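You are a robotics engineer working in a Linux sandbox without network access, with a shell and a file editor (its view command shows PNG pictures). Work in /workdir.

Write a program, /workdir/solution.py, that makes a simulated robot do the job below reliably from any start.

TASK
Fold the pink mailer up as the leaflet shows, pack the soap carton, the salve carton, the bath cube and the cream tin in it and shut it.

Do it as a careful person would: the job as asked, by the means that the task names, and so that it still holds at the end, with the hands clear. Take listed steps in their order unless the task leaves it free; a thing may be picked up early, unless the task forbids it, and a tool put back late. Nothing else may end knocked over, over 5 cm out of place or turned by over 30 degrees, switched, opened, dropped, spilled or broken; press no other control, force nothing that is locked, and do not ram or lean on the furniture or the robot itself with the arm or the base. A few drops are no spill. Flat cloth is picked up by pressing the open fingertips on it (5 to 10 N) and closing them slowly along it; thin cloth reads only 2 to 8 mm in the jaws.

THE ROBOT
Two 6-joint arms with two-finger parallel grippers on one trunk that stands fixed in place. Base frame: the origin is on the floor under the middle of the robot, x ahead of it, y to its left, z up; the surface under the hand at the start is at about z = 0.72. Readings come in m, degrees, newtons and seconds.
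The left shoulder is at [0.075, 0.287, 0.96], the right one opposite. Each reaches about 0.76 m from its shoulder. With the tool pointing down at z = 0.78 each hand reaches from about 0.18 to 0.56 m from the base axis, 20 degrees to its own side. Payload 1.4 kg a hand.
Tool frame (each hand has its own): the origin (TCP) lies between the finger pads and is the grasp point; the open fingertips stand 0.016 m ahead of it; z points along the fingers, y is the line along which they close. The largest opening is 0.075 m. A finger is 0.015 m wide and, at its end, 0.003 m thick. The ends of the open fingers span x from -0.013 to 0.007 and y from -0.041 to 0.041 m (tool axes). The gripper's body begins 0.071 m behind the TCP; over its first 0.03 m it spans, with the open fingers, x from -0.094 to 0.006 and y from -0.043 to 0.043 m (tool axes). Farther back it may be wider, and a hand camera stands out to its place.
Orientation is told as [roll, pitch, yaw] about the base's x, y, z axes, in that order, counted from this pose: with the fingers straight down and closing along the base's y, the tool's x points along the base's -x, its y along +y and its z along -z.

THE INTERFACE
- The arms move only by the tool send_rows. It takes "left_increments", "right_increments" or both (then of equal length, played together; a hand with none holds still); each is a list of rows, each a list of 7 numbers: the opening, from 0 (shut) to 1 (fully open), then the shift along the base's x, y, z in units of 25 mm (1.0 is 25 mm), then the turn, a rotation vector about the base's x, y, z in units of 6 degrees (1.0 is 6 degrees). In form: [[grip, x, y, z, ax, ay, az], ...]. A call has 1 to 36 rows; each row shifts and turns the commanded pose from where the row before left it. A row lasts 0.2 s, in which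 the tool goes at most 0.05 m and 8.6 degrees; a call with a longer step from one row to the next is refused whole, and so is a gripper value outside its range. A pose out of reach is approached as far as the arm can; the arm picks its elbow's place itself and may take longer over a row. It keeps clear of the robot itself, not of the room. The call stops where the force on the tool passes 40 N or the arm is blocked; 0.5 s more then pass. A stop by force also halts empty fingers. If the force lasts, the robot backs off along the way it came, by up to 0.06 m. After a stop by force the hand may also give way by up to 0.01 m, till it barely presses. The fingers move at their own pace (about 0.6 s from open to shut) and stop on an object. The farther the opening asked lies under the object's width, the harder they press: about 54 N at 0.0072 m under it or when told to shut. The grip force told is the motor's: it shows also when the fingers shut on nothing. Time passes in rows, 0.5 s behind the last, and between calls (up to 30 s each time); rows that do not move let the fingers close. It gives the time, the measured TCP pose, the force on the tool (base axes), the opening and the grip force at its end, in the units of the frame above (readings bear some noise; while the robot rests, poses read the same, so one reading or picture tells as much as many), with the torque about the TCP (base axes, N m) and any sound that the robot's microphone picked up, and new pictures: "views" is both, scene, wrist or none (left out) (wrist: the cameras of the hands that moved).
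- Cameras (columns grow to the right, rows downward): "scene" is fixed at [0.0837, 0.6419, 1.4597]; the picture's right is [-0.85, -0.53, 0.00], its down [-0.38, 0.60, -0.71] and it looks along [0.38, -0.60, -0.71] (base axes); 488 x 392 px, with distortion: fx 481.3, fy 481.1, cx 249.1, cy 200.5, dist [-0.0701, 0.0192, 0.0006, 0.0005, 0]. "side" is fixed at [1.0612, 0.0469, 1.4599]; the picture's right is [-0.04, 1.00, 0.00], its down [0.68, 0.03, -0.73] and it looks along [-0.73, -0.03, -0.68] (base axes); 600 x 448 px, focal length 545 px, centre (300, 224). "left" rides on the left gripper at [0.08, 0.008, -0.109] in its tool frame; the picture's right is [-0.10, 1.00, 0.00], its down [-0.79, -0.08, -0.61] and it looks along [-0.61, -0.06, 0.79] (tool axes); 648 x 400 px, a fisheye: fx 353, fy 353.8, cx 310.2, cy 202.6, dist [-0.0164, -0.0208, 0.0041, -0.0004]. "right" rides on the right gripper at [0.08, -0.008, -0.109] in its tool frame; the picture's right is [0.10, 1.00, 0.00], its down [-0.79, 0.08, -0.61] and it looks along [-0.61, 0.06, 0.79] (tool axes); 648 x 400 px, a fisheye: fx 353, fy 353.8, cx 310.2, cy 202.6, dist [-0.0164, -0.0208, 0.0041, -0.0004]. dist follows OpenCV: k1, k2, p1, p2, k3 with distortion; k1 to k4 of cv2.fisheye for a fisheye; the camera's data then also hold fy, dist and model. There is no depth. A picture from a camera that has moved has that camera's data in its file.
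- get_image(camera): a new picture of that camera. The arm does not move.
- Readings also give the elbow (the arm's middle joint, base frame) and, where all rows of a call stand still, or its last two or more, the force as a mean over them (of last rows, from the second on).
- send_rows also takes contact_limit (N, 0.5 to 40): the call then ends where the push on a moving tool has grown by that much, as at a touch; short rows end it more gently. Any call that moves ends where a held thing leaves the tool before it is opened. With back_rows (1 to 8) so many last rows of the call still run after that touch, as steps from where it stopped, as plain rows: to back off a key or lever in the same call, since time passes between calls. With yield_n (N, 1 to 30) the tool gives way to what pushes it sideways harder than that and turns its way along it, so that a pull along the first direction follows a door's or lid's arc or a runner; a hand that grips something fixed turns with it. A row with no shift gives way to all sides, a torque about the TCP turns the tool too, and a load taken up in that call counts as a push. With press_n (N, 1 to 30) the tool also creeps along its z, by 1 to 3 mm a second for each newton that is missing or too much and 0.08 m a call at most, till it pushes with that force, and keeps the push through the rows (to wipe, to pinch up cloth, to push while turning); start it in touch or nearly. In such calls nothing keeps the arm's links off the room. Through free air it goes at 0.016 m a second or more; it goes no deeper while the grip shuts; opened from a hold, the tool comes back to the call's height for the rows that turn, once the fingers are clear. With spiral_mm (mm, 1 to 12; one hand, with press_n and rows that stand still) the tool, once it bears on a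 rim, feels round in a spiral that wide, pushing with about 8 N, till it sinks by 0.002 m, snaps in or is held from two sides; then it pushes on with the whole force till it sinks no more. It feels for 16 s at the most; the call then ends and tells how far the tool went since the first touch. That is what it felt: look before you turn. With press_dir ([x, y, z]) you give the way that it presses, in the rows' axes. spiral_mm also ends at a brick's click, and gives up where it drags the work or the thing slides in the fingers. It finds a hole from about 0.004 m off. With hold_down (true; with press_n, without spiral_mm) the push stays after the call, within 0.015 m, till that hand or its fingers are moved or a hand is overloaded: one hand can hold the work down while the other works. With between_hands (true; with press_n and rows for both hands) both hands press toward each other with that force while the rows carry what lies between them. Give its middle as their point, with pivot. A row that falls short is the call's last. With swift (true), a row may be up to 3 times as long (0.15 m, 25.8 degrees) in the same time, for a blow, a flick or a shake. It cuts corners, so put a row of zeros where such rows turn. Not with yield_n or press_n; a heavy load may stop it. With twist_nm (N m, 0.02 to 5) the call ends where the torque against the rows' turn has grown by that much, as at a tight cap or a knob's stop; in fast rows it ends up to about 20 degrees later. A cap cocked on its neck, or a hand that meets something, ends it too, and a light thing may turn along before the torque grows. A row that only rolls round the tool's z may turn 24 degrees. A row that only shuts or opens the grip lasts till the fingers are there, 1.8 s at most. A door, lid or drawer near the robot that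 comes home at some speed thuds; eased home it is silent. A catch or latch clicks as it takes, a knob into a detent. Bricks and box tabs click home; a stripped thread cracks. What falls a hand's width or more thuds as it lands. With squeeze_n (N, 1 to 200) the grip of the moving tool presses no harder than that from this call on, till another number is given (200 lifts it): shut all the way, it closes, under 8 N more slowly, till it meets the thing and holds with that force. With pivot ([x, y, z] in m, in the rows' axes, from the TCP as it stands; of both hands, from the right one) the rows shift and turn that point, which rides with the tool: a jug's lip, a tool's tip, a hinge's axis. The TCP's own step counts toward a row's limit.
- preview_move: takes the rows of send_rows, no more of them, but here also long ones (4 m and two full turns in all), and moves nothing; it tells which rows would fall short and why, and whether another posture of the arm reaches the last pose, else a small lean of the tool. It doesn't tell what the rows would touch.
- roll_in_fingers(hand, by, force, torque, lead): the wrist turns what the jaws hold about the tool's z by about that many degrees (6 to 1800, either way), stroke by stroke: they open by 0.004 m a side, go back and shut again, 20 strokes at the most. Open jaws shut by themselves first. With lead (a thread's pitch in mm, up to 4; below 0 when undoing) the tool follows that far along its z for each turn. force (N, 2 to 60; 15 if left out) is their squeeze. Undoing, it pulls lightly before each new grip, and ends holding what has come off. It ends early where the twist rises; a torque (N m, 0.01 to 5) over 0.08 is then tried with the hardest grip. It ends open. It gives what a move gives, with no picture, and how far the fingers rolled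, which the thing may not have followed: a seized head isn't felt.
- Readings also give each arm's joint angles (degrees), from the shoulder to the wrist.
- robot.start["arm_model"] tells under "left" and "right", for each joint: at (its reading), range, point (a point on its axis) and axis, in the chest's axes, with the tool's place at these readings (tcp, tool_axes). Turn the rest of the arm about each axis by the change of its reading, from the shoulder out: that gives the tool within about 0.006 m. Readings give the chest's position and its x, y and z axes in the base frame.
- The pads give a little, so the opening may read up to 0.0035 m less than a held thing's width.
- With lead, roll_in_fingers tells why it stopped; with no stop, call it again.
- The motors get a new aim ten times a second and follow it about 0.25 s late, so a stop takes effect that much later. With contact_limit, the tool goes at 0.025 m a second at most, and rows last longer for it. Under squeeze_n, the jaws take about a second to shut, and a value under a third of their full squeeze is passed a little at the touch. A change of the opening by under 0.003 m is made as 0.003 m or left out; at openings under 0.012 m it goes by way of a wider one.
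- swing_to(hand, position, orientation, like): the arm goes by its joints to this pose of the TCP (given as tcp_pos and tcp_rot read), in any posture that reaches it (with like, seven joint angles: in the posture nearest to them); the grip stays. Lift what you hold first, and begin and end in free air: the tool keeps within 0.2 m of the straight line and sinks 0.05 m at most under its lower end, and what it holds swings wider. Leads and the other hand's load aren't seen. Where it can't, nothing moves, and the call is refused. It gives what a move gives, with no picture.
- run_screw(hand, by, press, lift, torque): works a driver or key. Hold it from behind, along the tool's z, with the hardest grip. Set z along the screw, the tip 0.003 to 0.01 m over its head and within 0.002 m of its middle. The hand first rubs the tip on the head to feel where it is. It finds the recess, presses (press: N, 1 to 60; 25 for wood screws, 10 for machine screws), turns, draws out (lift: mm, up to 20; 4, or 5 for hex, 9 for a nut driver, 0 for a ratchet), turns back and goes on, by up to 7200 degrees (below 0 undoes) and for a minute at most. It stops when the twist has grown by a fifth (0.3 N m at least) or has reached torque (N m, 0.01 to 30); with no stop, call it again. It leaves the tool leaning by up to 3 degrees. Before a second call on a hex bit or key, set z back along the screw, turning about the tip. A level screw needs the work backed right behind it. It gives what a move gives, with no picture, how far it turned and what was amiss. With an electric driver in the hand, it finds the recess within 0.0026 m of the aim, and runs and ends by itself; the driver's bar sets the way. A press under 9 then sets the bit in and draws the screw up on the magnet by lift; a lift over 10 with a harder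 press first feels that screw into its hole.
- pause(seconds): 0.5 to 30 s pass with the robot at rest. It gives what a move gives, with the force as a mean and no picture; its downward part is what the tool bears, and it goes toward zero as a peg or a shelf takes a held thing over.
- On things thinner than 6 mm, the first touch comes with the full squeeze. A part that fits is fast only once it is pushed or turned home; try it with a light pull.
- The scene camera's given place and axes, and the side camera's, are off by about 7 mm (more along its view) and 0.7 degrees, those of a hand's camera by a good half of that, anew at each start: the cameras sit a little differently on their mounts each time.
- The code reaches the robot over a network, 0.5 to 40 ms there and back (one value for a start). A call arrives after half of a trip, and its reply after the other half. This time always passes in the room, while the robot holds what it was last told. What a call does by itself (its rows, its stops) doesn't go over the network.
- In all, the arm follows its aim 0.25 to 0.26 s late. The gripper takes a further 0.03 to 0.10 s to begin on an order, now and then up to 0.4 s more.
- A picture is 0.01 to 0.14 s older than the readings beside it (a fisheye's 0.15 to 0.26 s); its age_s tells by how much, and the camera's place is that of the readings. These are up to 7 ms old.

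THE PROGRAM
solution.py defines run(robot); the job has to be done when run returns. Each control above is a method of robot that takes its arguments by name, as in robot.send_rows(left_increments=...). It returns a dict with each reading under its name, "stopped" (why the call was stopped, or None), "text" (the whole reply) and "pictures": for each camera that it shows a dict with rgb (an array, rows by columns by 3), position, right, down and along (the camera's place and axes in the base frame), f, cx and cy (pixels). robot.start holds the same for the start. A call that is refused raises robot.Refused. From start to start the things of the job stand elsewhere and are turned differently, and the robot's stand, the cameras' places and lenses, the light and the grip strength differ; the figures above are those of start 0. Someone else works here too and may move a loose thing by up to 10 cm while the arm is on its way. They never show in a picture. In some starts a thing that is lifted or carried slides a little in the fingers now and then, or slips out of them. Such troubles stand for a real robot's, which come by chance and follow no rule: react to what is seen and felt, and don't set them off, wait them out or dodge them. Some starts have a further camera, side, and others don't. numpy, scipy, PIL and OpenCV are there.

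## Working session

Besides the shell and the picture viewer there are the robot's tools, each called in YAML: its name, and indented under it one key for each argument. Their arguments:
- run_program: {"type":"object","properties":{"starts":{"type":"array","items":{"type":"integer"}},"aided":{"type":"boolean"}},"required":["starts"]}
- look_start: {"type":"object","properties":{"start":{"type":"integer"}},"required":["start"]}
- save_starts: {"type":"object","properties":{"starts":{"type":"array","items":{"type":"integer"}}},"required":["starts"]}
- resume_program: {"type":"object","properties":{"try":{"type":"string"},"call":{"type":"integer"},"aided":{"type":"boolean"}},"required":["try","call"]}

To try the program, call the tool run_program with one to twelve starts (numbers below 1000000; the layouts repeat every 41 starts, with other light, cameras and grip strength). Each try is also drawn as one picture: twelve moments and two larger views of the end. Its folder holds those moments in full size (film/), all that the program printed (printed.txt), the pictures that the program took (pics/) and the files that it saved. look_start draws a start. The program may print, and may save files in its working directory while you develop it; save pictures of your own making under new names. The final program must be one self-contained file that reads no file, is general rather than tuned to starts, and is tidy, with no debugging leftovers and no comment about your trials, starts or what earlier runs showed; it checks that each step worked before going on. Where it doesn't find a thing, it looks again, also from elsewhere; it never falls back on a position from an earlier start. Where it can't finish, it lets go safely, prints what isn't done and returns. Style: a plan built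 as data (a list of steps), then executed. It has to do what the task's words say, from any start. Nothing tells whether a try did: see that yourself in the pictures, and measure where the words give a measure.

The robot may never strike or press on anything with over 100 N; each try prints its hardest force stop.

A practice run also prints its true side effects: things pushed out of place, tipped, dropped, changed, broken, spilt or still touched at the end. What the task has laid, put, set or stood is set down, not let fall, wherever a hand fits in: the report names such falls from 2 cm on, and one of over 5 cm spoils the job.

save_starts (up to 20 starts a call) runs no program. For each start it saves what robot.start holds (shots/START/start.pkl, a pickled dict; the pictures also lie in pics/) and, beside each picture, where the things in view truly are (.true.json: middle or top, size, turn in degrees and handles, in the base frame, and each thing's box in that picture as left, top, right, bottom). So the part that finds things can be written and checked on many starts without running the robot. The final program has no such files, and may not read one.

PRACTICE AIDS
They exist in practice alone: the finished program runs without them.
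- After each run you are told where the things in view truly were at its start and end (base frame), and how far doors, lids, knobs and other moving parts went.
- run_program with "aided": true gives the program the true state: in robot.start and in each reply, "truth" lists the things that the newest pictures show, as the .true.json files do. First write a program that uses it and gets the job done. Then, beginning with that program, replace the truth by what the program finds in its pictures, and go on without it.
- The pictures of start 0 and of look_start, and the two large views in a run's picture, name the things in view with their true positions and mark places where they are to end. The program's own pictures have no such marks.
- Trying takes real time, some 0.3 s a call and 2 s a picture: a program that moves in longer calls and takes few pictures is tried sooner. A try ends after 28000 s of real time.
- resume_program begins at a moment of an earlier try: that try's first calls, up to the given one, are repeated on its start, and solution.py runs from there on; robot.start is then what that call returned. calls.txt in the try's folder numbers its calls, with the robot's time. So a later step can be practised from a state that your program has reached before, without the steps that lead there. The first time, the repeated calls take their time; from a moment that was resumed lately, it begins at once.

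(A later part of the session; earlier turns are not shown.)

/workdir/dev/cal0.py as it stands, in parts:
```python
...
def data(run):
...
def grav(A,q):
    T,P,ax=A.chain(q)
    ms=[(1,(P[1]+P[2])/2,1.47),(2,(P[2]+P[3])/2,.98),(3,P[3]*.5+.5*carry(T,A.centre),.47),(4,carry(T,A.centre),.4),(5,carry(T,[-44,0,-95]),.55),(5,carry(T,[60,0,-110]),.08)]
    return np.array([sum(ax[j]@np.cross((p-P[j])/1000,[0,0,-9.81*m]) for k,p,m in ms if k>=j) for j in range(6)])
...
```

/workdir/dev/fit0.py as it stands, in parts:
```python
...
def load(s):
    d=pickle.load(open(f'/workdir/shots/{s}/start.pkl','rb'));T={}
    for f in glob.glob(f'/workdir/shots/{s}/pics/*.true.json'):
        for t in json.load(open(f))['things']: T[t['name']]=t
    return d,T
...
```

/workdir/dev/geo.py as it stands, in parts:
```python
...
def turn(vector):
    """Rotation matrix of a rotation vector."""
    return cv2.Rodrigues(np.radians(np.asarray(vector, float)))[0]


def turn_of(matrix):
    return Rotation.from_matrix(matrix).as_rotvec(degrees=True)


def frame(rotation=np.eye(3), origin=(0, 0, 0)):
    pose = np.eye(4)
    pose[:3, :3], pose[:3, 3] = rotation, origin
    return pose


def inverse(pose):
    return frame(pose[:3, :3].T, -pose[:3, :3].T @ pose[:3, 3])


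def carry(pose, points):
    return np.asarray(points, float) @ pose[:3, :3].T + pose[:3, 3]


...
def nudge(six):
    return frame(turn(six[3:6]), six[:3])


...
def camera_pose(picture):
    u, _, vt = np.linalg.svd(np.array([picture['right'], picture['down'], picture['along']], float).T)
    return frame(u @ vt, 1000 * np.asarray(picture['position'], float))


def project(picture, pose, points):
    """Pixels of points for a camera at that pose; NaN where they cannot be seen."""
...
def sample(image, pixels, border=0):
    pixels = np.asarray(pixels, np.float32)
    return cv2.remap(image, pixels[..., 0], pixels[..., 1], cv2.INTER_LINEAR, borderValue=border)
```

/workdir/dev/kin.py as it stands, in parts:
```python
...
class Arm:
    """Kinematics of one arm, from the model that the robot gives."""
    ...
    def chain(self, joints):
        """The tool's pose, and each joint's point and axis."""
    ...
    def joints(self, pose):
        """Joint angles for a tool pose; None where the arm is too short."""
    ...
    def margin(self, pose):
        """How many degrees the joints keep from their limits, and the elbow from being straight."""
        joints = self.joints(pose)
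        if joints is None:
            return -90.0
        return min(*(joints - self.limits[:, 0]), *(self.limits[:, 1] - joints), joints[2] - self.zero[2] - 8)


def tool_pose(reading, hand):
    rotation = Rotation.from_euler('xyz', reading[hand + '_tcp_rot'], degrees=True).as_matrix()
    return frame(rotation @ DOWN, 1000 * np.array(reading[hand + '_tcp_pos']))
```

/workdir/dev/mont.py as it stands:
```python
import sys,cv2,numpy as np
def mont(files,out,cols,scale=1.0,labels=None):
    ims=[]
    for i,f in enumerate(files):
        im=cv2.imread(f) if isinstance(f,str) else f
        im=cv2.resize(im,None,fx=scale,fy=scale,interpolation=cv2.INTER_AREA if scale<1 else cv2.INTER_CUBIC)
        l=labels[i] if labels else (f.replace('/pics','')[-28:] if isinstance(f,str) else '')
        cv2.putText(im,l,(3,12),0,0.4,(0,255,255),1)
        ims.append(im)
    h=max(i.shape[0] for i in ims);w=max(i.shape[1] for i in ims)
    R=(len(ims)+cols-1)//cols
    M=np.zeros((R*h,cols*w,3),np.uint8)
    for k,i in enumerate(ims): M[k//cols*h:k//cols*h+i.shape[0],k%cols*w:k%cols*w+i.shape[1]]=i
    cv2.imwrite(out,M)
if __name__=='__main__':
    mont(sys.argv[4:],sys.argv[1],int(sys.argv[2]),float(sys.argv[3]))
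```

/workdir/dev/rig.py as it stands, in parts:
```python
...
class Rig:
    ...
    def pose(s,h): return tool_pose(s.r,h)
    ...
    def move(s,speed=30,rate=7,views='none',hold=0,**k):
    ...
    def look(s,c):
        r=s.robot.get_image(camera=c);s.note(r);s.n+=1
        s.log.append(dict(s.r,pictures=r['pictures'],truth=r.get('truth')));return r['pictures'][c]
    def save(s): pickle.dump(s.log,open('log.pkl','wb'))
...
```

```bash
cd /workdir/dev; cat > cal1.py <<'E'
from cal0 import *
out={}
for run in sys.argv[1:]:
    am,M,D=data(run)
    for h in H:
        A=Arm(am[h],np.array([0,0,.96]));d=[x for x in D if x['h']==h and x['e']<.45 and x['n']>110]
        mount=inverse(d[0]['T'])@d[0]['C0']
        for x in d:
            x['j']=A.joints(x['T']);x['g']=grav(A,x['j']);x['s']=np.sign(x['j']-x['qp'][A.moving])
        def res(p,mode):
            o=[]
            for x in d:
                q=x['j']+p[:6]*[0,1,1,1,1,1]+(mode>0)*p[18:24]*x['g']+(mode>1)*p[24:30]*x['s']
                B=frame(origin=A.points[0]);T=B@nudge(p[12:18])@inverse(B)@A.chain(q)[0];Tt=x['C']@inverse(mount@nudge(p[6:12]))
                o+=[*(Tt[:3,3]-T[:3,3]),*(3*turn_of(Tt[:3,:3]@T[:3,:3].T))]
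            return np.r_[o,p[:6]*.3,p[6:9]*.3,p[9:12]*2,p[12:15]*.15,p[15:18]*.5,p[18:24]*[1,5,5,1,1,1],p[24:]*2]
        print(run,h)
        for mode in (0,2):
            s=least_squares(res,np.zeros(30),args=(mode,),loss='soft_l1');r=s.fun[:6*len(d)].reshape(-1,6)
            print(mode,np.sqrt((r**2).mean(0))/[1,1,1,3,3,3],'off',s.x[1:6],'cam',s.x[6:12],s.x[12:18]);
            if mode>1:print('    ',s.x[18:24],s.x[24:])
            if mode==0: out[run[-2:],h]=s.x[:18]
        print('   track err by joint rms',np.sqrt(np.mean([(x['j']-A.joints(x['cmd']))**2 for x in d],0)),'xyz',np.sqrt(np.mean([(x['T']-x['cmd'])[:3,3]**2 for x in d],0)),np.mean([(x['T']-x['cmd'])[:3,3] for x in d],0))
pickle.dump(out,open('cal.pkl','wb'))
E
python3 cal1.py ../runs/004_start37 ../runs/004_start36
cat > /tmp/t.py <<'E'
import sys; sys.path.insert(0,'/workdir/dev')
from rig import *
L=pickle.load(open('/workdir/runs/004_start37/log.pkl','rb'))
ims=[]
for h in H:
    P=[r['pictures'][h] for r in L[1:] if h in r['pictures']]
    im=np.median([p['rgb'] for p in P],0).astype(np.uint8)[...,::-1]
    im=(255*(im/255.)**.55).astype(np.uint8)
    im=cv2.resize(im,None,fx=2,fy=2,interpolation=cv2.INTER_CUBIC)
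    mount=inverse(tool_pose(L[0],h))@camera_pose(L[0]['pictures'][h])
    for s in (1,-1):
        for X_ in [(7,37.5,16),(-13,37.5,16),(0,37.5,0),(6,37.5,-71),(-94,37.5,-71)]:
            q=project(P[0],mount,np.array(X_)*[1,s,1])*2+.5;cv2.circle(im,tuple(q.astype(int)),3,(0,0,255),-1)
    ims.append(im[200:])
cv2.imwrite('/tmp/a.png',np.vstack(ims))
E
python3 /tmp/t.py
```

```text
../runs/004_start37 left
0 [1.16 1.02 0.79 0.2  0.29 0.19] off [ 0.38  1.02 -1.36  1.65  0.53] cam [ 3.77 -0.42 -1.23 -0.56  0.15 -0.05] [ 3.26 -0.25  2.14 -0.01 -0.37 -0.89]
2 [0.99 0.69 0.7  0.17 0.21 0.2 ] off [ 0.15  0.25 -1.    1.6   0.42] cam [ 3.62 -1.08 -0.73 -0.57  0.18 -0.03] [ 2.23  0.1   1.18 -0.13 -0.44 -0.81]
     [-0.    0.04  0.07  0.49  0.81  0.31] [-0.14 -0.    0.04  0.01 -0.07 -0.09]
   track err by joint rms [0.29 0.63 0.67 0.59 0.34 0.38] xyz [1.76 1.72 3.49] [0.87 0.63 0.98]
../runs/004_start37 right
0 [0.85 1.06 0.71 0.17 0.25 0.17] off [ 0.18  0.88 -4.18  0.46  0.72] cam [-0.14  0.58 -1.07 -0.02  0.01  0.03] [-13.18   1.12   5.97  -0.06  -0.02  -0.11]
2 [0.65 0.69 0.63 0.11 0.21 0.12] off [-0.5   0.74 -3.79  0.38  0.66] cam [-0.13  0.66 -1.55  0.01 -0.02  0.01] [-13.23   1.33   3.37  -0.05  -0.08  -0.17]
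     [-0.    0.06 -0.02  0.31  0.96 -0.02] [-0.14 -0.05 -0.08 -0.09 -0.01  0.03]
   track err by joint rms [0.24 0.66 0.47 0.41 0.38 0.34] xyz [1.52 1.47 2.69] [ 0.69  0.36 -0.77]
../runs/004_start36 left
0 [0.72 1.   1.09 0.15 0.14 0.23] off [ 0.53  1.08  0.74  1.65 -1.78] cam [-0.91  0.67 -2.63  0.11  0.26  0.33] [10.78 -2.43  0.1   0.08 -0.79 -0.82]
2 [0.49 0.54 0.86 0.14 0.13 0.16] off [ 0.38  0.16  0.96  1.66 -1.8 ] cam [-0.86  0.66 -2.84  0.12  0.26  0.33] [ 9.68 -1.85 -0.61  0.04 -0.75 -0.8 ]
     [0.   0.04 0.1  0.24 0.42 0.16] [-0.16 -0.1  -0.   -0.01 -0.08 -0.05]
   track err by joint rms [0.26 0.71 0.61 0.47 0.37 0.37] xyz [1.73 1.5  3.63] [0.87 0.2  0.31]
../runs/004_start36 right
0 [0.98 1.09 0.6  0.17 0.24 0.14] off [ 0.7   0.29 -1.13  0.49 -1.66] cam [-0.2   1.42  2.14 -0.06 -0.23 -0.22] [-2.38  1.1   1.36  0.06 -0.43  0.06]
2 [0.78 0.88 0.61 0.16 0.21 0.14] off [ 0.39  0.18 -0.87  0.47 -1.72] cam [-0.1   1.42  2.13 -0.07 -0.21 -0.21] [-2.54  1.47 -0.29  0.13 -0.57  0.01]
     [ 0.    0.03 -0.01  0.44  0.47 -0.05] [-0.11 -0.02 -0.01  0.02 -0.07 -0.02]
   track err by joint rms [0.19 0.76 0.64 0.35 0.4  0.32] xyz [1.24 1.52 3.07] [ 0.14 -0.59 -1.31]
```

View /tmp/a.png

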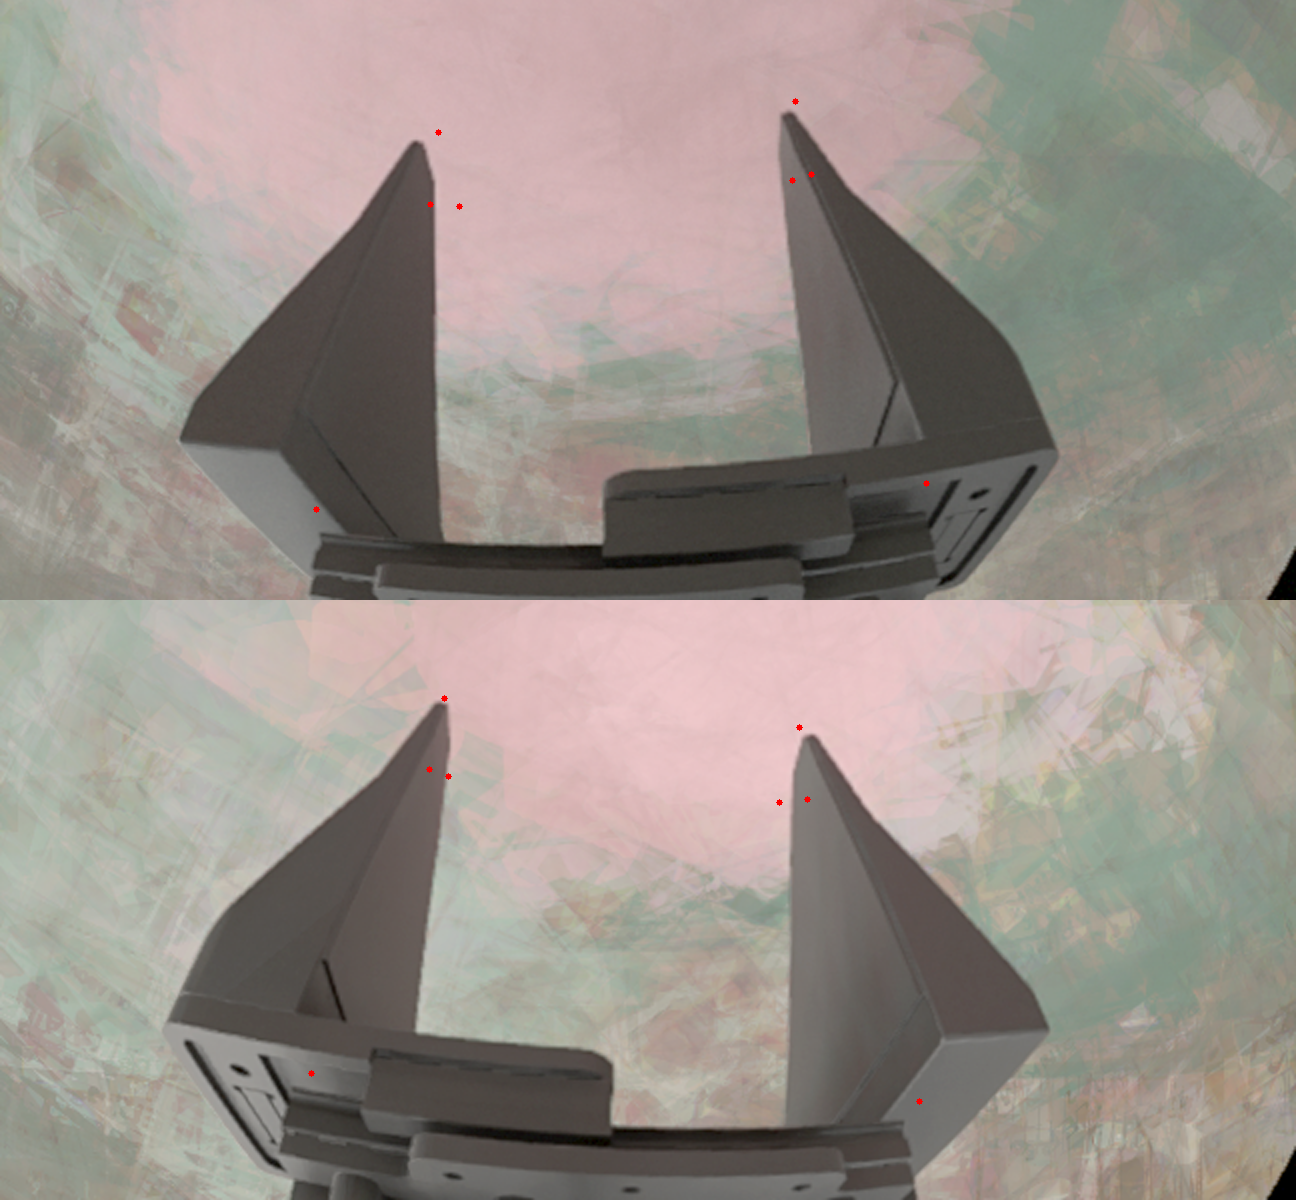

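```bash
cd /workdir/dev; cat >> rig.py <<'E'
class Cal(Rig):
    """moves in true coordinates of the mailer's frame"""
    def __init__(s,robot,start='37',M=None):
        am=pickle.load(open(f'/workdir/shots/{start}/start.pkl','rb'))['arm_model']
        Rig.__init__(s,robot,dict(am=am));c=pickle.load(open('/workdir/dev/cal.pkl','rb'));s.p={h:c[start,h] for h in H}
        if 'pink mailer' not in s.truth: s.look('side')
        s.W=s.M() if M is None else M
    def base(s,h):
        B=frame(origin=s.arm[h].points[0]);return B@nudge(s.p[h][12:18])@inverse(B)
    def true(s,h,T=None):
        A=s.arm[h];T=s.pose(h) if T is None else T
        return inverse(s.W)@s.base(h)@A.chain(A.joints(T)+s.p[h][:6]*[0,1,1,1,1,1])[0]
    def read(s,h,T):
        A=s.arm[h];T=inverse(s.base(h))@s.W@T
        if A.margin(T)<0: raise Exception(f'unreachable {h} {T[:3,3]} {A.joints(T)}')
        return A.chain(A.joints(T)-s.p[h][:6]*[0,1,1,1,1,1])[0]
    def go(s,tag='',**k):
        hs=[h for h in H if h in k]
        for h in hs: k[h]=[((None if w[0] is None else s.read(h,w[0])),w[1]) if isinstance(w,tuple) else s.read(h,w) for w in k[h]]
        r=s.move(**k)
        print(s.n,tag,*[f"{h[0]} tip {carry(s.true(h),TIP)} lag {carry(s.true(h),TIP)-carry(s.true(h,s.cmd[h]),TIP)} F {s.W[:3,:3].T@r[h+'_contact_force']} w {1000*r[h+'_grip_width']:.1f}" for h in hs])
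        return r
    def ang(s,*cams):
        s.truth={}
        for c in cams or ('side',): s.look(c)
        m=s.truth.get('pink mailer');o=''
        if m: D=inverse(s.W)@s.M();o=f"at {D[:2,3]} {turn_of(D[:3,:3])[2]:.0f} z{m['centre'][2]} t{m['tilt']}"
        print('   ',s.n,o,{k[12:].replace('right ','R').replace('left ','L').replace(' wall',''):t['now'] for k,t in s.truth.items() if 'now' in t and abs(t['now'])>=1})
TIP=np.array([-3,0,16.])
def mo(yaw=0,lu=0,lv=0):
    """orientation in the mailer frame: yaw 0 = camera toward -v; then the hand leans toward +u by lu, +v by lv"""
    return turn([-lv,lu,0])@turn(Z*(90+yaw))@DOWN
def at(p,R,tip=TIP): return frame(R,np.asarray(p,float)-R@tip)
E
cat > ../solution.py <<'E'
import sys; sys.path.insert(0,'/workdir/dev')
from rig import *
def run(robot):
    R=Cal(robot)
    R.go(left=[at([-110,0,170],mo(-90,-25))],right=[at([40,-20,150],mo(0))],hold=1);R.look('left')
    R.go(right=[(at([40,-20,150],mo(0)),0)],hold=4);R.look('left')
    R.go(left=[at([-130,0,170],mo(-90,-25))],right=[(at([30,-10,150],mo(90)),0)],hold=1);R.look('left')
    R.go(right=[(None,1)],hold=4);R.look('left')
    R.go(right=[(at([80,-60,150],mo(0)),0)])
    RL=mo(0,-25);RR=mo(90,0,-35)
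    R.go(left=[(at([-50,0,30],RL),0)],right=[(at([55,-125,30],RR),0)],hold=1)
    R.go('press',left=[at([-50,0,-8],RL)],speed=5,hold=2)
    for z in (6,2,-2,-5): R.go('down',right=[at([55,-125,z],RR)],speed=5,hold=2)
    for v in (-118,-112,-108,-104): R.go('fw',right=[at([55,v,-4],RR)],speed=3,hold=2)
    R.ang('side','right')
    for a in (8,20,40,70,90):
        R.go('arc',right=[at([55,-54-48*math.cos(np.radians(a)),48*math.sin(np.radians(a))-3],RR)],speed=3,hold=1);R.ang()
    R.go('back',right=[at([55,-130,50],RR)],speed=5,hold=1);R.ang()
    R.save()
E
```

```text
(no output)
```

run_program:
  starts: [37]
  aided: true

```text
start 37: the program ran to its end; ended at 41 s after 33 calls; force stops 0; side effects: parcel is still touched; picture: runs/005_start37/film.png
truly, at the start (base frame, m): pink mailer middle [0.366, -0.018, 0.721], turned -85.0 degrees; soap carton middle [0.311, 0.261, 0.73], turned -88.0 degrees; pink mailer inside top [0.37, -0.017, 0.723], turned -85.0 degrees; salve carton middle [0.319, -0.34, 0.73], turned -75.0 degrees; bath cube middle [0.396, 0.298, 0.731], turned -88.0 degrees; cream tin middle [0.391, -0.326, 0.729], turned -92.0 degrees; pink mailer left outer wall middle [0.354, 0.109, 0.721], turned to -0.0 degrees (shut 90.0, open 0.0); pink mailer left wall top middle [0.351, 0.141, 0.721], turned to 0.0 degrees (shut 90.0, open 0.0); pink mailer left front ear middle [0.274, 0.092, 0.721], turned to -0.0 degrees (shut 90.0, open 0.0); pink mailer right inner wall middle [0.384, -0.209, 0.721], turned to 0.0 degrees (shut 90.0, open 0.0); pink mailer right wall top middle [0.381, -0.177, 0.721], turned to 0.0 degrees (shut 90.0, open 0.0); pink mailer left inner wall middle [0.348, 0.173, 0.721], turned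 to 0.0 degrees (shut 90.0, open 0.0); pink mailer right front ear middle [0.296, -0.144, 0.721], turned to -0.0 degrees (shut 90.0, open 0.0); pink mailer right outer wall middle [0.378, -0.145, 0.721], turned to -0.0 degrees (shut 90.0, open 0.0); pink mailer left back ear middle [0.436, 0.108, 0.721], turned to 0.0 degrees (shut 90.0, open 0.0); pink mailer front wall middle [0.284, -0.026, 0.721], turned to 0.0 degrees (shut 90.0, open 0.0)
truly, at the end (base frame, m): pink mailer middle [0.366, -0.02, 0.721], turned -85.0 degrees; soap carton middle [0.311, 0.261, 0.73], turned -88.0 degrees; pink mailer inside top [0.37, -0.019, 0.723], turned -85.0 degrees; salve carton middle [0.319, -0.34, 0.73], turned -75.0 degrees; bath cube middle [0.396, 0.298, 0.731], turned -88.0 degrees; cream tin middle [0.391, -0.326, 0.729], turned -92.0 degrees; pink mailer left outer wall middle [0.354, 0.107, 0.722], turned to 0.0 degrees (shut 90.0, open 0.0); pink mailer front wall middle [0.284, -0.028, 0.722], turned to 0.0 degrees (shut 90.0, open 0.0); pink mailer right front ear middle [0.296, -0.146, 0.722], turned to 0.0 degrees (shut 90.0, open 0.0); pink mailer back wall middle [0.449, -0.012, 0.721], turned to -0.0 degrees (shut 90.0, open 0.0); pink mailer left back ear middle [0.436, 0.106, 0.722], turned to 0.0 degrees (shut 90.0, open 0.0); pink mailer left front ear middle [0.274, 0.091, 0.722], turned to 0.0 degrees (shut 90.0, open 0.0); pink mailer left wall top middle [0.351, 0.139, 0.722], turned to -0.0 degrees (shut 90.0, open 0.0); pink mailer left inner wall middle [0.348, 0.171, 0.722], turned to -0.0 degrees (shut 90.0, open 0.0); pink mailer right outer wall middle [0.379, -0.147, 0.722], turned to 0.0 degrees (shut 90.0, open 0.0); pink mailer right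 wall top middle [0.382, -0.179, 0.722], turned to -0.0 degrees (shut 90.0, open 0.0)
truly, parts that move: pink mailer left outer wall turns from 90 (shut) to 0 (open) degrees: -0 at the start, -0 to -0 on the way, 0 at the end; pink mailer left wall top turns from 90 (shut) to 0 (open) degrees: 0 at the start, 0 to 0 on the way, -0 at the end; pink mailer left front ear turns from 90 (shut) to 0 (open) degrees: -0 at the start, -0 to -0 on the way, 0 at the end; pink mailer right inner wall turns from 90 (shut) to 0 (open) degrees: 0 at the start, 0 to 0 on the way, 0 at the end; pink mailer right wall top turns from 90 (shut) to 0 (open) degrees: 0 at the start, 0 to 0 on the way, -0 at the end; pink mailer left inner wall turns from 90 (shut) to 0 (open) degrees: 0 at the start, 0 to 0 on the way, -0 at the end; pink mailer right front ear turns from 90 (shut) to 0 (open) degrees: -0 at the start, -0 to -0 on the way, 0 at the end; pink mailer right outer wall turns from 90 (shut) to 0 (open) degrees: -0 at the start, -0 to -0 on the way, 0 at the end
d 1.0 degrees)")]
14 down r tip [  52.8 -116.7   40.6] lag [0. 0. 0.] F [1.1 0.4 3.6] w 0.0
  !! 15 None [('right hand out of reach, approached as far as the arm can', "row 1 (row 1: the arm would meet the robot's body; short by 0.005 m and 1.0 degrees)")]
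15 down r tip [  52.8 -116.7   40.6] lag [0. 0. 0.] F [0.6 0.2 2. ] w 0.0
  !! 16 None [('right hand out of reach, approached as far as the arm can', "row 2 (row 2: the arm would meet the robot's body; short by 0.003 m and 0.0 degrees)")]
16 fw r tip [  52.8 -116.7   40.6] lag [0. 0. 0.] F [0.3 1.2 2.2] w 0.0
  !! 17 None [('right hand out of reach, approached as far as the arm can', "row 1 (row 1: the arm would meet the robot's body; short by 0.003 m and 0.0 degrees)")]
17 fw r tip [  52.8 -116.7   40.6] lag [0. 0. 0.] F [0.2 0.1 2.3] w 0.0
  !! 18 None [('right hand out of reach, approached as far as the arm can', "row 4 (row 4: the arm would meet the robot's body; short by 0.003 m and 0.0 degrees)")]
18 fw r tip [  52.8 -116.7   40.6] lag [0. 0. 0.] F [1.  1.  2.1] w 0.0
  !! 19 None [('right hand out of reach, approached as far as the arm can', "row 1 (row 1: the arm would meet the robot's body; short by 0.003 m and 0.0 degrees)")]
19 fw r tip [  52.8 -116.7   40.7] lag [0. 0. 0.] F [-0.4  0.7  1.6] w 0.0
    21 at [ 1.  -0.1] 0 z0.721 t0 {}
  !! 22 None [('right hand out of reach, approached as far as the arm can', "row 2 (row 2: the arm would meet the robot's body; short by 0.003 m and 0.0 degrees)")]
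22 arc r tip [  52.8 -116.7   40.7] lag [0. 0. 0.] F [0.  1.2 2. ] w 0.0
    23 at [ 1.  -0.1] 0 z0.721 t0 {}
  !! 24 None [('right hand out of reach, approached as far as the arm can', "row 11 (row 11: the arm would meet the robot's body; short by 0.003 m and 1.0 degrees)")]
24 arc r tip [  52.8 -116.6   40.7] lag [0. 0. 0.] F [0.4 0.6 2.9] w 0.0
    25 at [ 1.  -0.1] 0 z0.721 t0 {}
26 arc r tip [ 56.1 -91.7  27.8] lag [ 1.1 -0.9 -0.1] F [-1.4 -0.4  0. ] w 0.0
    27 at [ 2.  -0.2] 0 z0.721 t0 {}
28 arc r tip [ 60.5 -74.5  36.5] lag [ 5.5 -4.  -5.8] F [-0.1 -0.7 -1.1] w 0.0
    29 at [ 2.  -0.2] 0 z0.721 t0 {}
30 arc r tip [ 58.3 -57.   42.1] lag [ 3.3 -3.  -3. ] F [ 1.5 -1.   0.3] w 0.0
    31 at [ 2.  -0.2] 0 z0.721 t0 {}
  !! 32 None [('right hand out of reach, approached as far as the arm can', "row 12 (row 12: the arm would meet the robot's body; short by 0.005 m and 0.0 degrees)")]
32 back r tip [  56.8 -108.2   44.5] lag [0. 0. 0.] F [ 0.1  3.7 -0.9] w 0.0
    33 at [ 2.  -0.2] 0 z0.721 t0 {}
```

```bash
cd /workdir; head -16 runs/005_start37/printed.txt | cut -c1-220; cat > /tmp/t.py <<'E'
import sys; sys.path.insert(0,'/workdir/dev')
from rig import *
from mont import mont
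L=pickle.load(open('/workdir/runs/005_start37/log.pkl','rb'))
class F: start=L[0]
R=Cal(F);ims=[]
for r in L[1:9]:
    if 'left' in r['pictures']:
        R.r=r;p=r['pictures']['left']
        mount=inverse(tool_pose(L[0],'left'))@camera_pose(L[0]['pictures']['left'])
        C=inverse(R.true('right'))@R.true('left')@mount@nudge(R.p['left'][6:12])
        ax=np.argmax(abs(C[:2,3]+[40,0]));w=r['right_grip_width']*500
        A,B=np.meshgrid(np.arange(-130,130,.4),np.arange(-150,30,.4))
        P=np.stack([A,0*A+np.sign(C[1,3])*w,B],-1) if ax==1 else np.stack([0*A,A,B],-1)
        im=sample(p['rgb'],project(p,C,P))[...,::-1];im=(255*(im/255.)**.6).astype(np.uint8).copy()
        for a in range(-120,121,20):
            for b in range(-140,21,20): cv2.circle(im,(int((a+130)/.4),int((b+150)/.4)),3 if a==0 or b==0 else 1,(0,0,255),-1)
        ims.append(im);print(C[:3,3],ax)
mont(ims+[cv2.imread('/workdir/runs/005_start37/film/'+sorted(__import__('os').listdir('/workdir/runs/005_start37/film'))[k]) for k in (2,6)],'/tmp/a.png',3)
E
python3 /tmp/t.py
```

```text
1  l tip [-109.2    0.6  170.8] lag [0.8 0.6 0.8] F [ 0.3 -0.2 -0.5] w 75.0 r tip [ 42.  -21.1 152.6] lag [ 2.  -1.1  2.5] F [ 2.  -1.7  0.2] w 75.0
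3  r tip [ 40.9 -20.1 151.6] lag [ 0.9 -0.1  1.6] F [ 0.2 -1.9 -0.4] w 0.0
5  l tip [-128.     2.9  167.6] lag [ 2.   3.  -2.3] F [2.5 2.2 0.7] w 75.0 r tip [ 30.9  -9.5 145.2] lag [ 0.9  0.5 -4.8] F [-3.4  4.1 -0.3] w 0.0
7  r tip [ 30.8  -9.5 145.2] lag [ 0.8  0.5 -4.8] F [-1.2  3.1 -0.5] w 74.9
9  r tip [ 78.3 -59.9 146.9] lag [-1.7  0.1 -3.1] F [-1.9  2.  -0.9] w 0.0
  !! 10 None [('right hand out of reach, approached as far as the arm can', "row 14 (row 14: the arm would meet the robot's body; short by 0.01 m and 6.0 degrees)")]
10  l tip [-50.4   3.8  33.6] lag [0. 0. 0.] F [-1.  -0.3  0.7] w 0.0 r tip [  52.8 -116.8   40.6] lag [0. 0. 0.] F [1.9 0.2 2.6] w 0.0
11 press l tip [-48.5   1.    1.8] lag [1.5 1.  9.8] F [-3.5 -2.7  7.4] w 0.0
  !! 12 None [('right hand out of reach, approached as far as the arm can', "row 1 (row 1: the arm would meet the robot's body; short by 0.004 m and 1.0 degrees)")]
12 down r tip [  52.8 -116.7   40.6] lag [0. 0. 0.] F [0.4 0.6 2.2] w 0.0
  !! 13 None [('right hand out of reach, approached as far as the arm can', "row 1 (row 1: the arm would meet the robot's body; short by 0.005 m and 1.0 degrees)")]
13 down r tip [  52.8 -116.7   40.6] lag [0. 0. 0.] F [0.5 1.  2.1] w 0.0
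  !! 14 None [('right hand out of reach, approached as far as the arm can', "row 1 (row 1: the arm would meet the robot's body; short by 0.005 m and 1.0 degrees)")]
14 down r tip [  52.8 -116.7   40.6] lag [0. 0. 0.] F [1.1 0.4 3.6] w 0.0
  !! 15 None [('right hand out of reach, approached as far as the arm can', "row 1 (row 1: the arm would meet the robot's body; short by 0.005 m and 1.0 degrees)")]
15 down r tip [  52.8 -116.7   40.6] lag [0. 0. 0.] F [0.6 0.2 2. ] w 0.0
[-37.3 279.7 -80.1] 1
[-36.  278.7 -81.4] 1
[-289.2  -20.2  -88.3] 0
[-289.   -21.5  -88.4] 0
```

View /tmp/a.png

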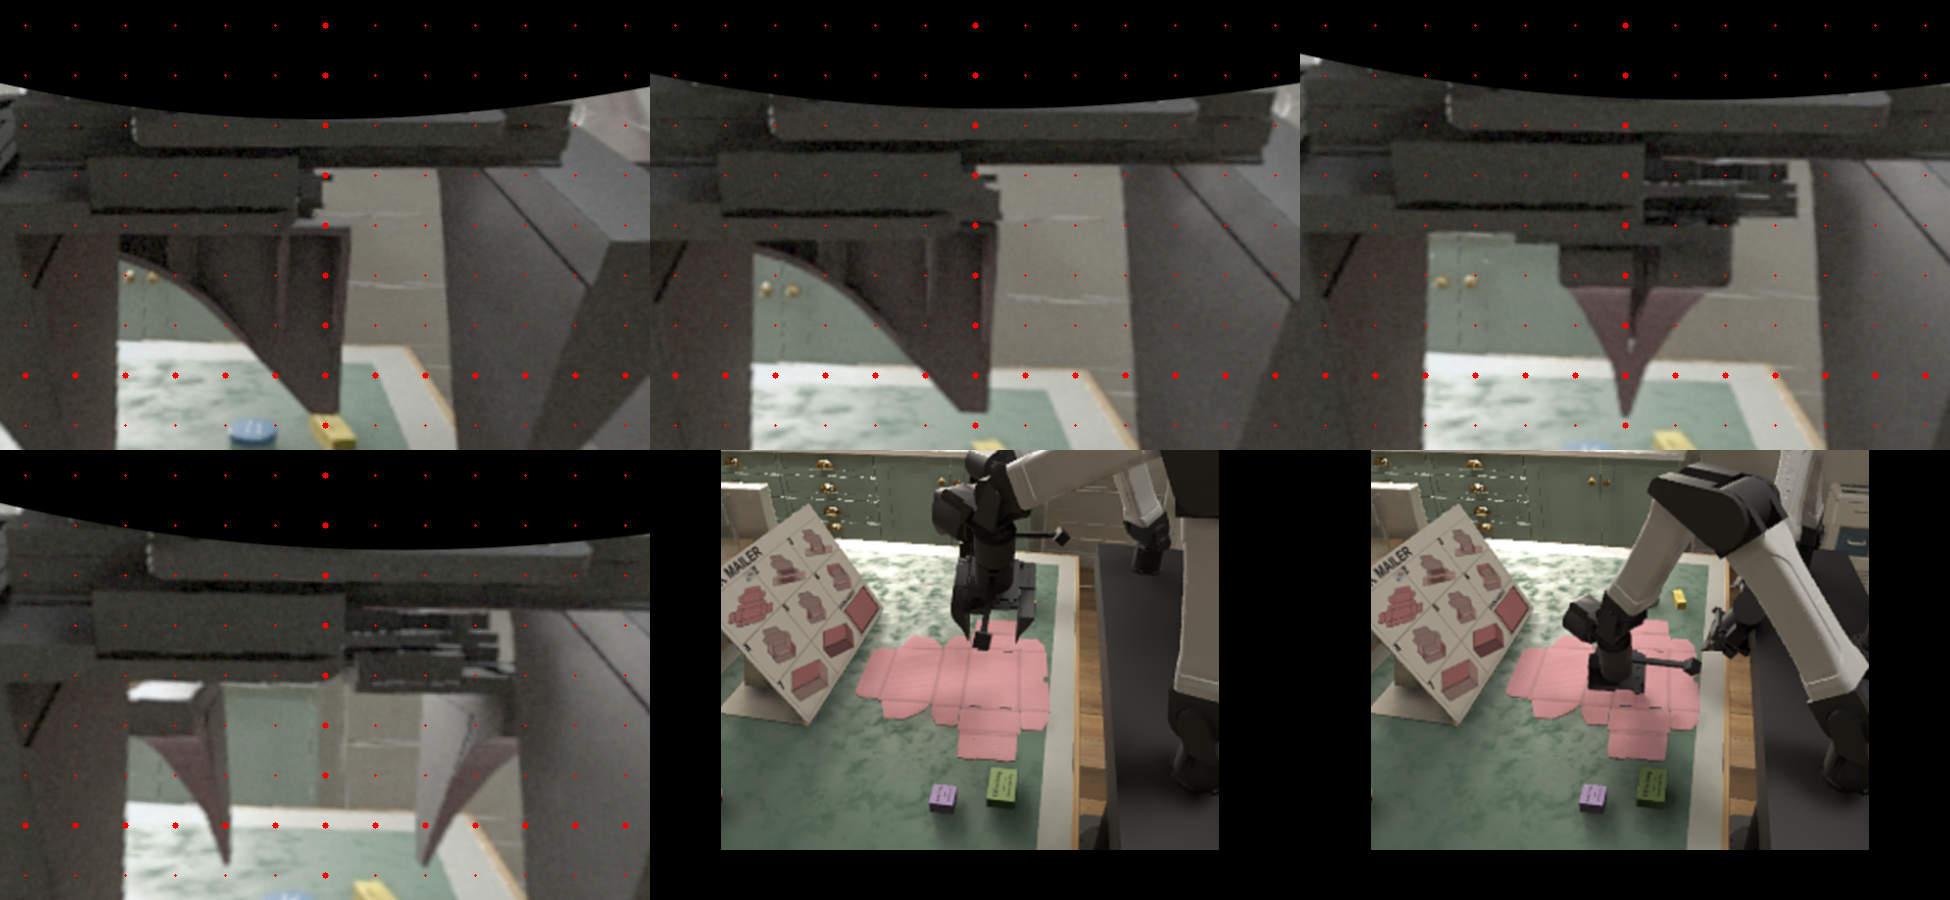

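```bash
cd /workdir/dev; sed -i 's/^TIP=np.array(\[-3,0,16.\])/TIP=np.array([0,0,15.5])/' rig.py
cat > ../solution.py <<'E'
import sys; sys.path.insert(0,'/workdir/dev')
from rig import *
def run(robot):
    R=Cal(robot)
    RL=mo(0,-25);RR=mo(90,15,-12)
    R.go(left=[(at([-40,0,30],RL),0)],right=[(at([60,-122,30],RR),0)],hold=1)
    R.go('press',left=[at([-40,0,-14],RL)],speed=5,hold=2)
    for z in (2,-4): R.go('down',right=[at([60,-122,z],RR)],speed=5,hold=2)
    for v in (-112,-106,-102): R.go('fw',right=[at([60,v,-3],RR)],speed=3,hold=2)
    R.ang()
    for a in (8,20,35):
        R.go('arc',right=[at([60,-54-49*math.cos(np.radians(a)),49*math.sin(np.radians(a))-3],RR)],speed=3,hold=1);R.ang()
    R.go('back',right=[at([60,-125,30],RR)],speed=5,hold=1);R.ang()
    RR=mo(0,30,0)
    R.go(right=[at([60,-125,70],RR),at([232,0,30],RR),at([232,0,-4],RR)],hold=1)
    for u in (220,214,210): R.go('fw',right=[at([u,0,-3],RR)],speed=3,hold=2)
    for a in (8,20,35,60):
        R.go('arc',right=[at([163+48*math.cos(np.radians(a)),0,48*math.sin(np.radians(a))-3],RR)],speed=3,hold=1);R.ang()
    R.go('back',right=[at([240,0,40],RR)],speed=5,hold=1);R.ang()
    R.save()
E
```

```text
(no output)
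```

run_program:
  starts: [37]
  aided: true

```text
start 37: the program ran to its end; ended at 41 s after 30 calls; force stops 0; side effects: parcel is still touched; picture: runs/006_start37/film.png
truly, at the start (base frame, m): pink mailer middle [0.366, -0.018, 0.721], turned -85.0 degrees; soap carton middle [0.311, 0.261, 0.73], turned -88.0 degrees; pink mailer inside top [0.37, -0.017, 0.723], turned -85.0 degrees; salve carton middle [0.319, -0.34, 0.73], turned -75.0 degrees; bath cube middle [0.396, 0.298, 0.731], turned -88.0 degrees; cream tin middle [0.391, -0.326, 0.729], turned -92.0 degrees; pink mailer left outer wall middle [0.354, 0.109, 0.721], turned to -0.0 degrees (shut 90.0, open 0.0); pink mailer left wall top middle [0.351, 0.141, 0.721], turned to 0.0 degrees (shut 90.0, open 0.0); pink mailer left front ear middle [0.274, 0.092, 0.721], turned to -0.0 degrees (shut 90.0, open 0.0); pink mailer right inner wall middle [0.384, -0.209, 0.721], turned to 0.0 degrees (shut 90.0, open 0.0); pink mailer right wall top middle [0.381, -0.177, 0.721], turned to 0.0 degrees (shut 90.0, open 0.0); pink mailer left inner wall middle [0.348, 0.173, 0.721], turned to 0.0 degrees (shut 90.0, open 0.0); pink mailer right front ear middle [0.296, -0.144, 0.721], turned to -0.0 degrees (shut 90.0, open 0.0); pink mailer right outer wall middle [0.378, -0.145, 0.721], turned to -0.0 degrees (shut 90.0, open 0.0); pink mailer left back ear middle [0.436, 0.108, 0.721], turned to 0.0 degrees (shut 90.0, open 0.0); pink mailer front wall middle [0.284, -0.026, 0.721], turned to 0.0 degrees (shut 90.0, open 0.0)
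truly, at the end (base frame, m): pink mailer middle [0.368, -0.02, 0.721], turned -84.0 degrees; soap carton middle [0.311, 0.261, 0.73], turned -88.0 degrees; pink mailer inside top [0.372, -0.02, 0.723], turned -84.0 degrees; salve carton middle [0.319, -0.34, 0.73], turned -75.0 degrees; bath cube middle [0.396, 0.298, 0.731], turned -88.0 degrees; cream tin middle [0.391, -0.326, 0.729], turned -92.0 degrees; pink mailer right inner wall middle [0.387, -0.211, 0.722], turned to 0.0 degrees (shut 90.0, open 0.0); pink mailer left outer wall middle [0.355, 0.107, 0.722], turned to 0.0 degrees (shut 90.0, open 0.0); pink mailer back wall middle [0.45, -0.012, 0.722], turned to 0.0 degrees (shut 90.0, open 0.0); pink mailer front wall middle [0.285, -0.029, 0.722], turned to 0.0 degrees (shut 90.0, open 0.0); pink mailer right wall top middle [0.384, -0.179, 0.722], turned to -0.0 degrees (shut 90.0, open 0.0); pink mailer left back ear middle [0.437, 0.106, 0.722], turned to 0.0 degrees (shut 90.0, open 0.0); pink mailer left front ear middle [0.274, 0.089, 0.722], turned to 0.0 degrees (shut 90.0, open 0.0); pink mailer left wall top middle [0.351, 0.139, 0.722], turned to -0.0 degrees (shut 90.0, open 0.0); pink mailer right outer wall middle [0.381, -0.147, 0.722], turned to 0.0 degrees (shut 90.0, open 0.0); pink mailer left inner wall middle [0.348, 0.17, 0.722], turned to -0.0 degrees (shut 90.0, open 0.0)
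truly, parts that move: pink mailer left outer wall turns from 90 (shut) to 0 (open) degrees: -0 at the start, -0 to -0 on the way, 0 at the end; pink mailer left wall top turns from 90 (shut) to 0 (open) degrees: 0 at the start, 0 to 0 on the way, -0 at the end; pink mailer left front ear turns from 90 (shut) to 0 (open) degrees: -0 at the start, -0 to -0 on the way, 0 at the end; pink mailer right inner wall turns from 90 (shut) to 0 (open) degrees: 0 at the start, 0 to 0 on the way, 0 at the end; pink mailer right wall top turns from 90 (shut) to 0 (open) degrees: 0 at the start, 0 to 0 on the way, -0 at the end; pink mailer left inner wall turns from 90 (shut) to 0 (open) degrees: 0 at the start, 0 to 0 on the way, -0 at the end; pink mailer right front ear turns from 90 (shut) to 0 (open) degrees: -0 at the start, -0 to -0 on the way, 0 at the end; pink mailer right outer wall turns from 90 (shut) to 0 (open) degrees: -0 at the start, -0 to -0 on the way, 0 at the end
1  l tip [-37.9   1.7  34.1] lag [2.1 1.8 4.1] F [-0.  -0.4  0.2] w 0.0 r tip [  58.3 -119.6   32.6] lag [-1.7  2.5  2.6] F [0.4 1.  2. ] w 0.0
2 press l tip [-35.7   1.6   2.2] lag [ 4.2  1.6 16.2] F [-2.1 -2.6  7.7] w 0.0
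3 down r tip [  59.1 -119.7    4.4] lag [-0.9  2.3  2.4] F [-0.8 -1.   2.1] w 0.0
4 down r tip [  58.9 -119.9    3.3] lag [-1.1  2.1  7.2] F [ 1.  -2.1 10.1] w 0.0
5 fw r tip [  59.5 -118.5    2.9] lag [-0.5 -6.5  5.9] F [ 2.  -6.  11.7] w 0.0
6 fw r tip [  59.4 -118.4    3.1] lag [ -0.6 -12.4   6. ] F [ 1.5 -6.1 13.7] w 0.0
7 fw r tip [  59.4 -118.1    3. ] lag [ -0.6 -16.1   6. ] F [ 1.3 -8.4 16.1] w 0.0
    8 at [1.1 0.9] 0 z0.721 t0 {}
9 arc r tip [  59.3 -118.2    3.2] lag [ -0.7 -15.6  -0.7] F [ 0.6 -5.6  7.5] w 0.0
    10 at [1.1 0.9] 0 z0.721 t0 {}
11 arc r tip [  61.3 -106.6    8.3] lag [ 1.2 -6.6 -5.5] F [-0.6  0.5 -2.5] w 0.0
    12 at [2.2 1.8] 1 z0.721 t0 {}
13 arc r tip [ 60.4 -98.7  21.2] lag [ 0.4 -4.6 -4. ] F [ 0.1 -0.2 -1.9] w 0.0
    14 at [2.2 1.8] 1 z0.721 t0 {}
15 back r tip [  60.9 -125.4   27.8] lag [ 0.9 -0.4 -2.2] F [-0.2  1.9 -1.3] w 0.0
    16 at [2.2 1.8] 1 z0.721 t0 {}
17  r tip [230.1  -1.1   1.2] lag [-1.8 -1.1  5.2] F [-0.9 -2.9  3.6] w 0.0
18 fw r tip [227.7  -0.4   1.2] lag [ 7.7 -0.4  4.2] F [3.7 1.6 3.2] w 0.0
19 fw r tip [227.  -0.   1.] lag [13. -0.  4.] F [6.6 1.1 3.8] w 0.0
20 fw r tip [225.6   0.3   1.1] lag [15.6  0.3  4.1] F [5.7 1.5 4.3] w 0.0
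21 arc r tip [221.1   0.8   1.3] lag [10.6  0.8 -2.4] F [3.1 2.  0.7] w 0.0
    22 at [2.2 1.8] 1 z0.721 t0 {}
23 arc r tip [212.8  -0.2   7.3] lag [ 4.7 -0.2 -6.1] F [ 2.2  2.1 -1.8] w 0.0
    24 at [2.2 1.8] 1 z0.721 t0 {}
25 arc r tip [206.   -1.   18.8] lag [ 3.7 -0.9 -5.8] F [ 0.8  2.3 -1.2] w 0.0
    26 at [2.2 1.8] 1 z0.721 t0 {}
27 arc r tip [189.5  -0.8  33. ] lag [ 2.5 -0.8 -5.5] F [ 0.6  2.  -0.8] w 0.0
    28 at [2.2 1.8] 1 z0.721 t0 {}
29 back r tip [238.1  -0.   41.7] lag [-1.9 -0.   1.7] F [-1.5 -1.7  0.5] w 0.0
    30 at [2.2 1.8] 1 z0.721 t0 {}
```

```bash
cd /workdir; cat $(ls -d runs/* | tail -1)/printed.txt | cut -c1-200 | head -20
```

```text
1  l tip [-37.9   1.7  34.1] lag [2.1 1.8 4.1] F [-0.  -0.4  0.2] w 0.0 r tip [  58.3 -119.6   32.6] lag [-1.7  2.5  2.6] F [0.4 1.  2. ] w 0.0
2 press l tip [-35.7   1.6   2.2] lag [ 4.2  1.6 16.2] F [-2.1 -2.6  7.7] w 0.0
3 down r tip [  59.1 -119.7    4.4] lag [-0.9  2.3  2.4] F [-0.8 -1.   2.1] w 0.0
4 down r tip [  58.9 -119.9    3.3] lag [-1.1  2.1  7.2] F [ 1.  -2.1 10.1] w 0.0
5 fw r tip [  59.5 -118.5    2.9] lag [-0.5 -6.5  5.9] F [ 2.  -6.  11.7] w 0.0
6 fw r tip [  59.4 -118.4    3.1] lag [ -0.6 -12.4   6. ] F [ 1.5 -6.1 13.7] w 0.0
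7 fw r tip [  59.4 -118.1    3. ] lag [ -0.6 -16.1   6. ] F [ 1.3 -8.4 16.1] w 0.0
    8 at [1.1 0.9] 0 z0.721 t0 {}
9 arc r tip [  59.3 -118.2    3.2] lag [ -0.7 -15.6  -0.7] F [ 0.6 -5.6  7.5] w 0.0
    10 at [1.1 0.9] 0 z0.721 t0 {}
11 arc r tip [  61.3 -106.6    8.3] lag [ 1.2 -6.6 -5.5] F [-0.6  0.5 -2.5] w 0.0
    12 at [2.2 1.8] 1 z0.721 t0 {}
13 arc r tip [ 60.4 -98.7  21.2] lag [ 0.4 -4.6 -4. ] F [ 0.1 -0.2 -1.9] w 0.0
    14 at [2.2 1.8] 1 z0.721 t0 {}
15 back r tip [  60.9 -125.4   27.8] lag [ 0.9 -0.4 -2.2] F [-0.2  1.9 -1.3] w 0.0
    16 at [2.2 1.8] 1 z0.721 t0 {}
17  r tip [230.1  -1.1   1.2] lag [-1.8 -1.1  5.2] F [-0.9 -2.9  3.6] w 0.0
18 fw r tip [227.7  -0.4   1.2] lag [ 7.7 -0.4  4.2] F [3.7 1.6 3.2] w 0.0
19 fw r tip [227.  -0.   1.] lag [13. -0.  4.] F [6.6 1.1 3.8] w 0.0
20 fw r tip [225.6   0.3   1.1] lag [15.6  0.3  4.1] F [5.7 1.5 4.3] w 0.0
```

```bash
cd /workdir/dev; cat >> rig.py <<'E'
def servo(R,h,T,n=3,tol=.8,ax=(1,1,1)):
    C=R.true(h,R.cmd[h])
    for i in range(n):
        e=(T[:3,3]-R.true(h)[:3,3]+(T[:3,:3]-R.true(h)[:3,:3])@TIP)*ax
        if abs(e).max()<tol: break
        C[:3,3]+=e;R.move(**{h:[R.read(h,C)]},hold=1)
    return C
def shift(R,h,d,g=None,tag='',**k):
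    C=R.true(h,R.cmd[h]);C[:3,3]+=d
    return R.go(tag,**{h:[(C,R.grip[h] if g is None else g)]},**k)
def touch(R,h,step=1.5):
    z=R.true(h)[2,3];still=0
    for i in range(25):
        C=R.true(h,R.cmd[h]);C[2,3]-=step;R.move(**{h:[R.read(h,C)]},hold=1);z1=R.true(h)[2,3]
        still=still+1 if z-z1<.3*step and i>0 else 0;z=z1
        if still>=2: break
E
cat > ../solution.py <<'E'
import sys; sys.path.insert(0,'/workdir/dev')
from rig import *
def run(robot):
    R=Cal(robot);h='right'
    RL=mo(0,-30)
    R.go(left=[(at([-40,0,30],RL),0)],hold=1)
    R.go('press',left=[at([-40,0,-16],RL)],speed=5,hold=2)
    def F(sg): return carry(R.true(h),[0,sg*R.r[h+'_grip_width']*500,16])
    for RR,p,d,sg in ((mo(0,10,0),np.array([224.,0,0]),-X,-1),(mo(90,0,-8),np.array([70,-116.,0]),Y,1)):
        tip=np.array([0,sg*37.5,16]);print('check',RR@tip@d)
        R.go(right=[(at(p+[0,0,70],RR,tip),1),at(p+[0,0,8],RR,tip)],hold=1)
        servo(R,h,at(p+[0,0,8],RR,tip),ax=(1,1,0));touch(R,h);print(F(sg))
        for g in (.87,.73,.6): shift(R,h,[0,0,0],g,hold=2);print('   finger',F(sg))
        for k in range(6): shift(R,h,[0,0,4]+d*(k>2)*2,hold=1);print('   finger',F(sg));R.ang()
        shift(R,h,-d*40+[0,0,20],hold=1);R.ang()
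        shift(R,h,[0,0,50],hold=1)
    R.save()
E
```

```text
(no output)
```

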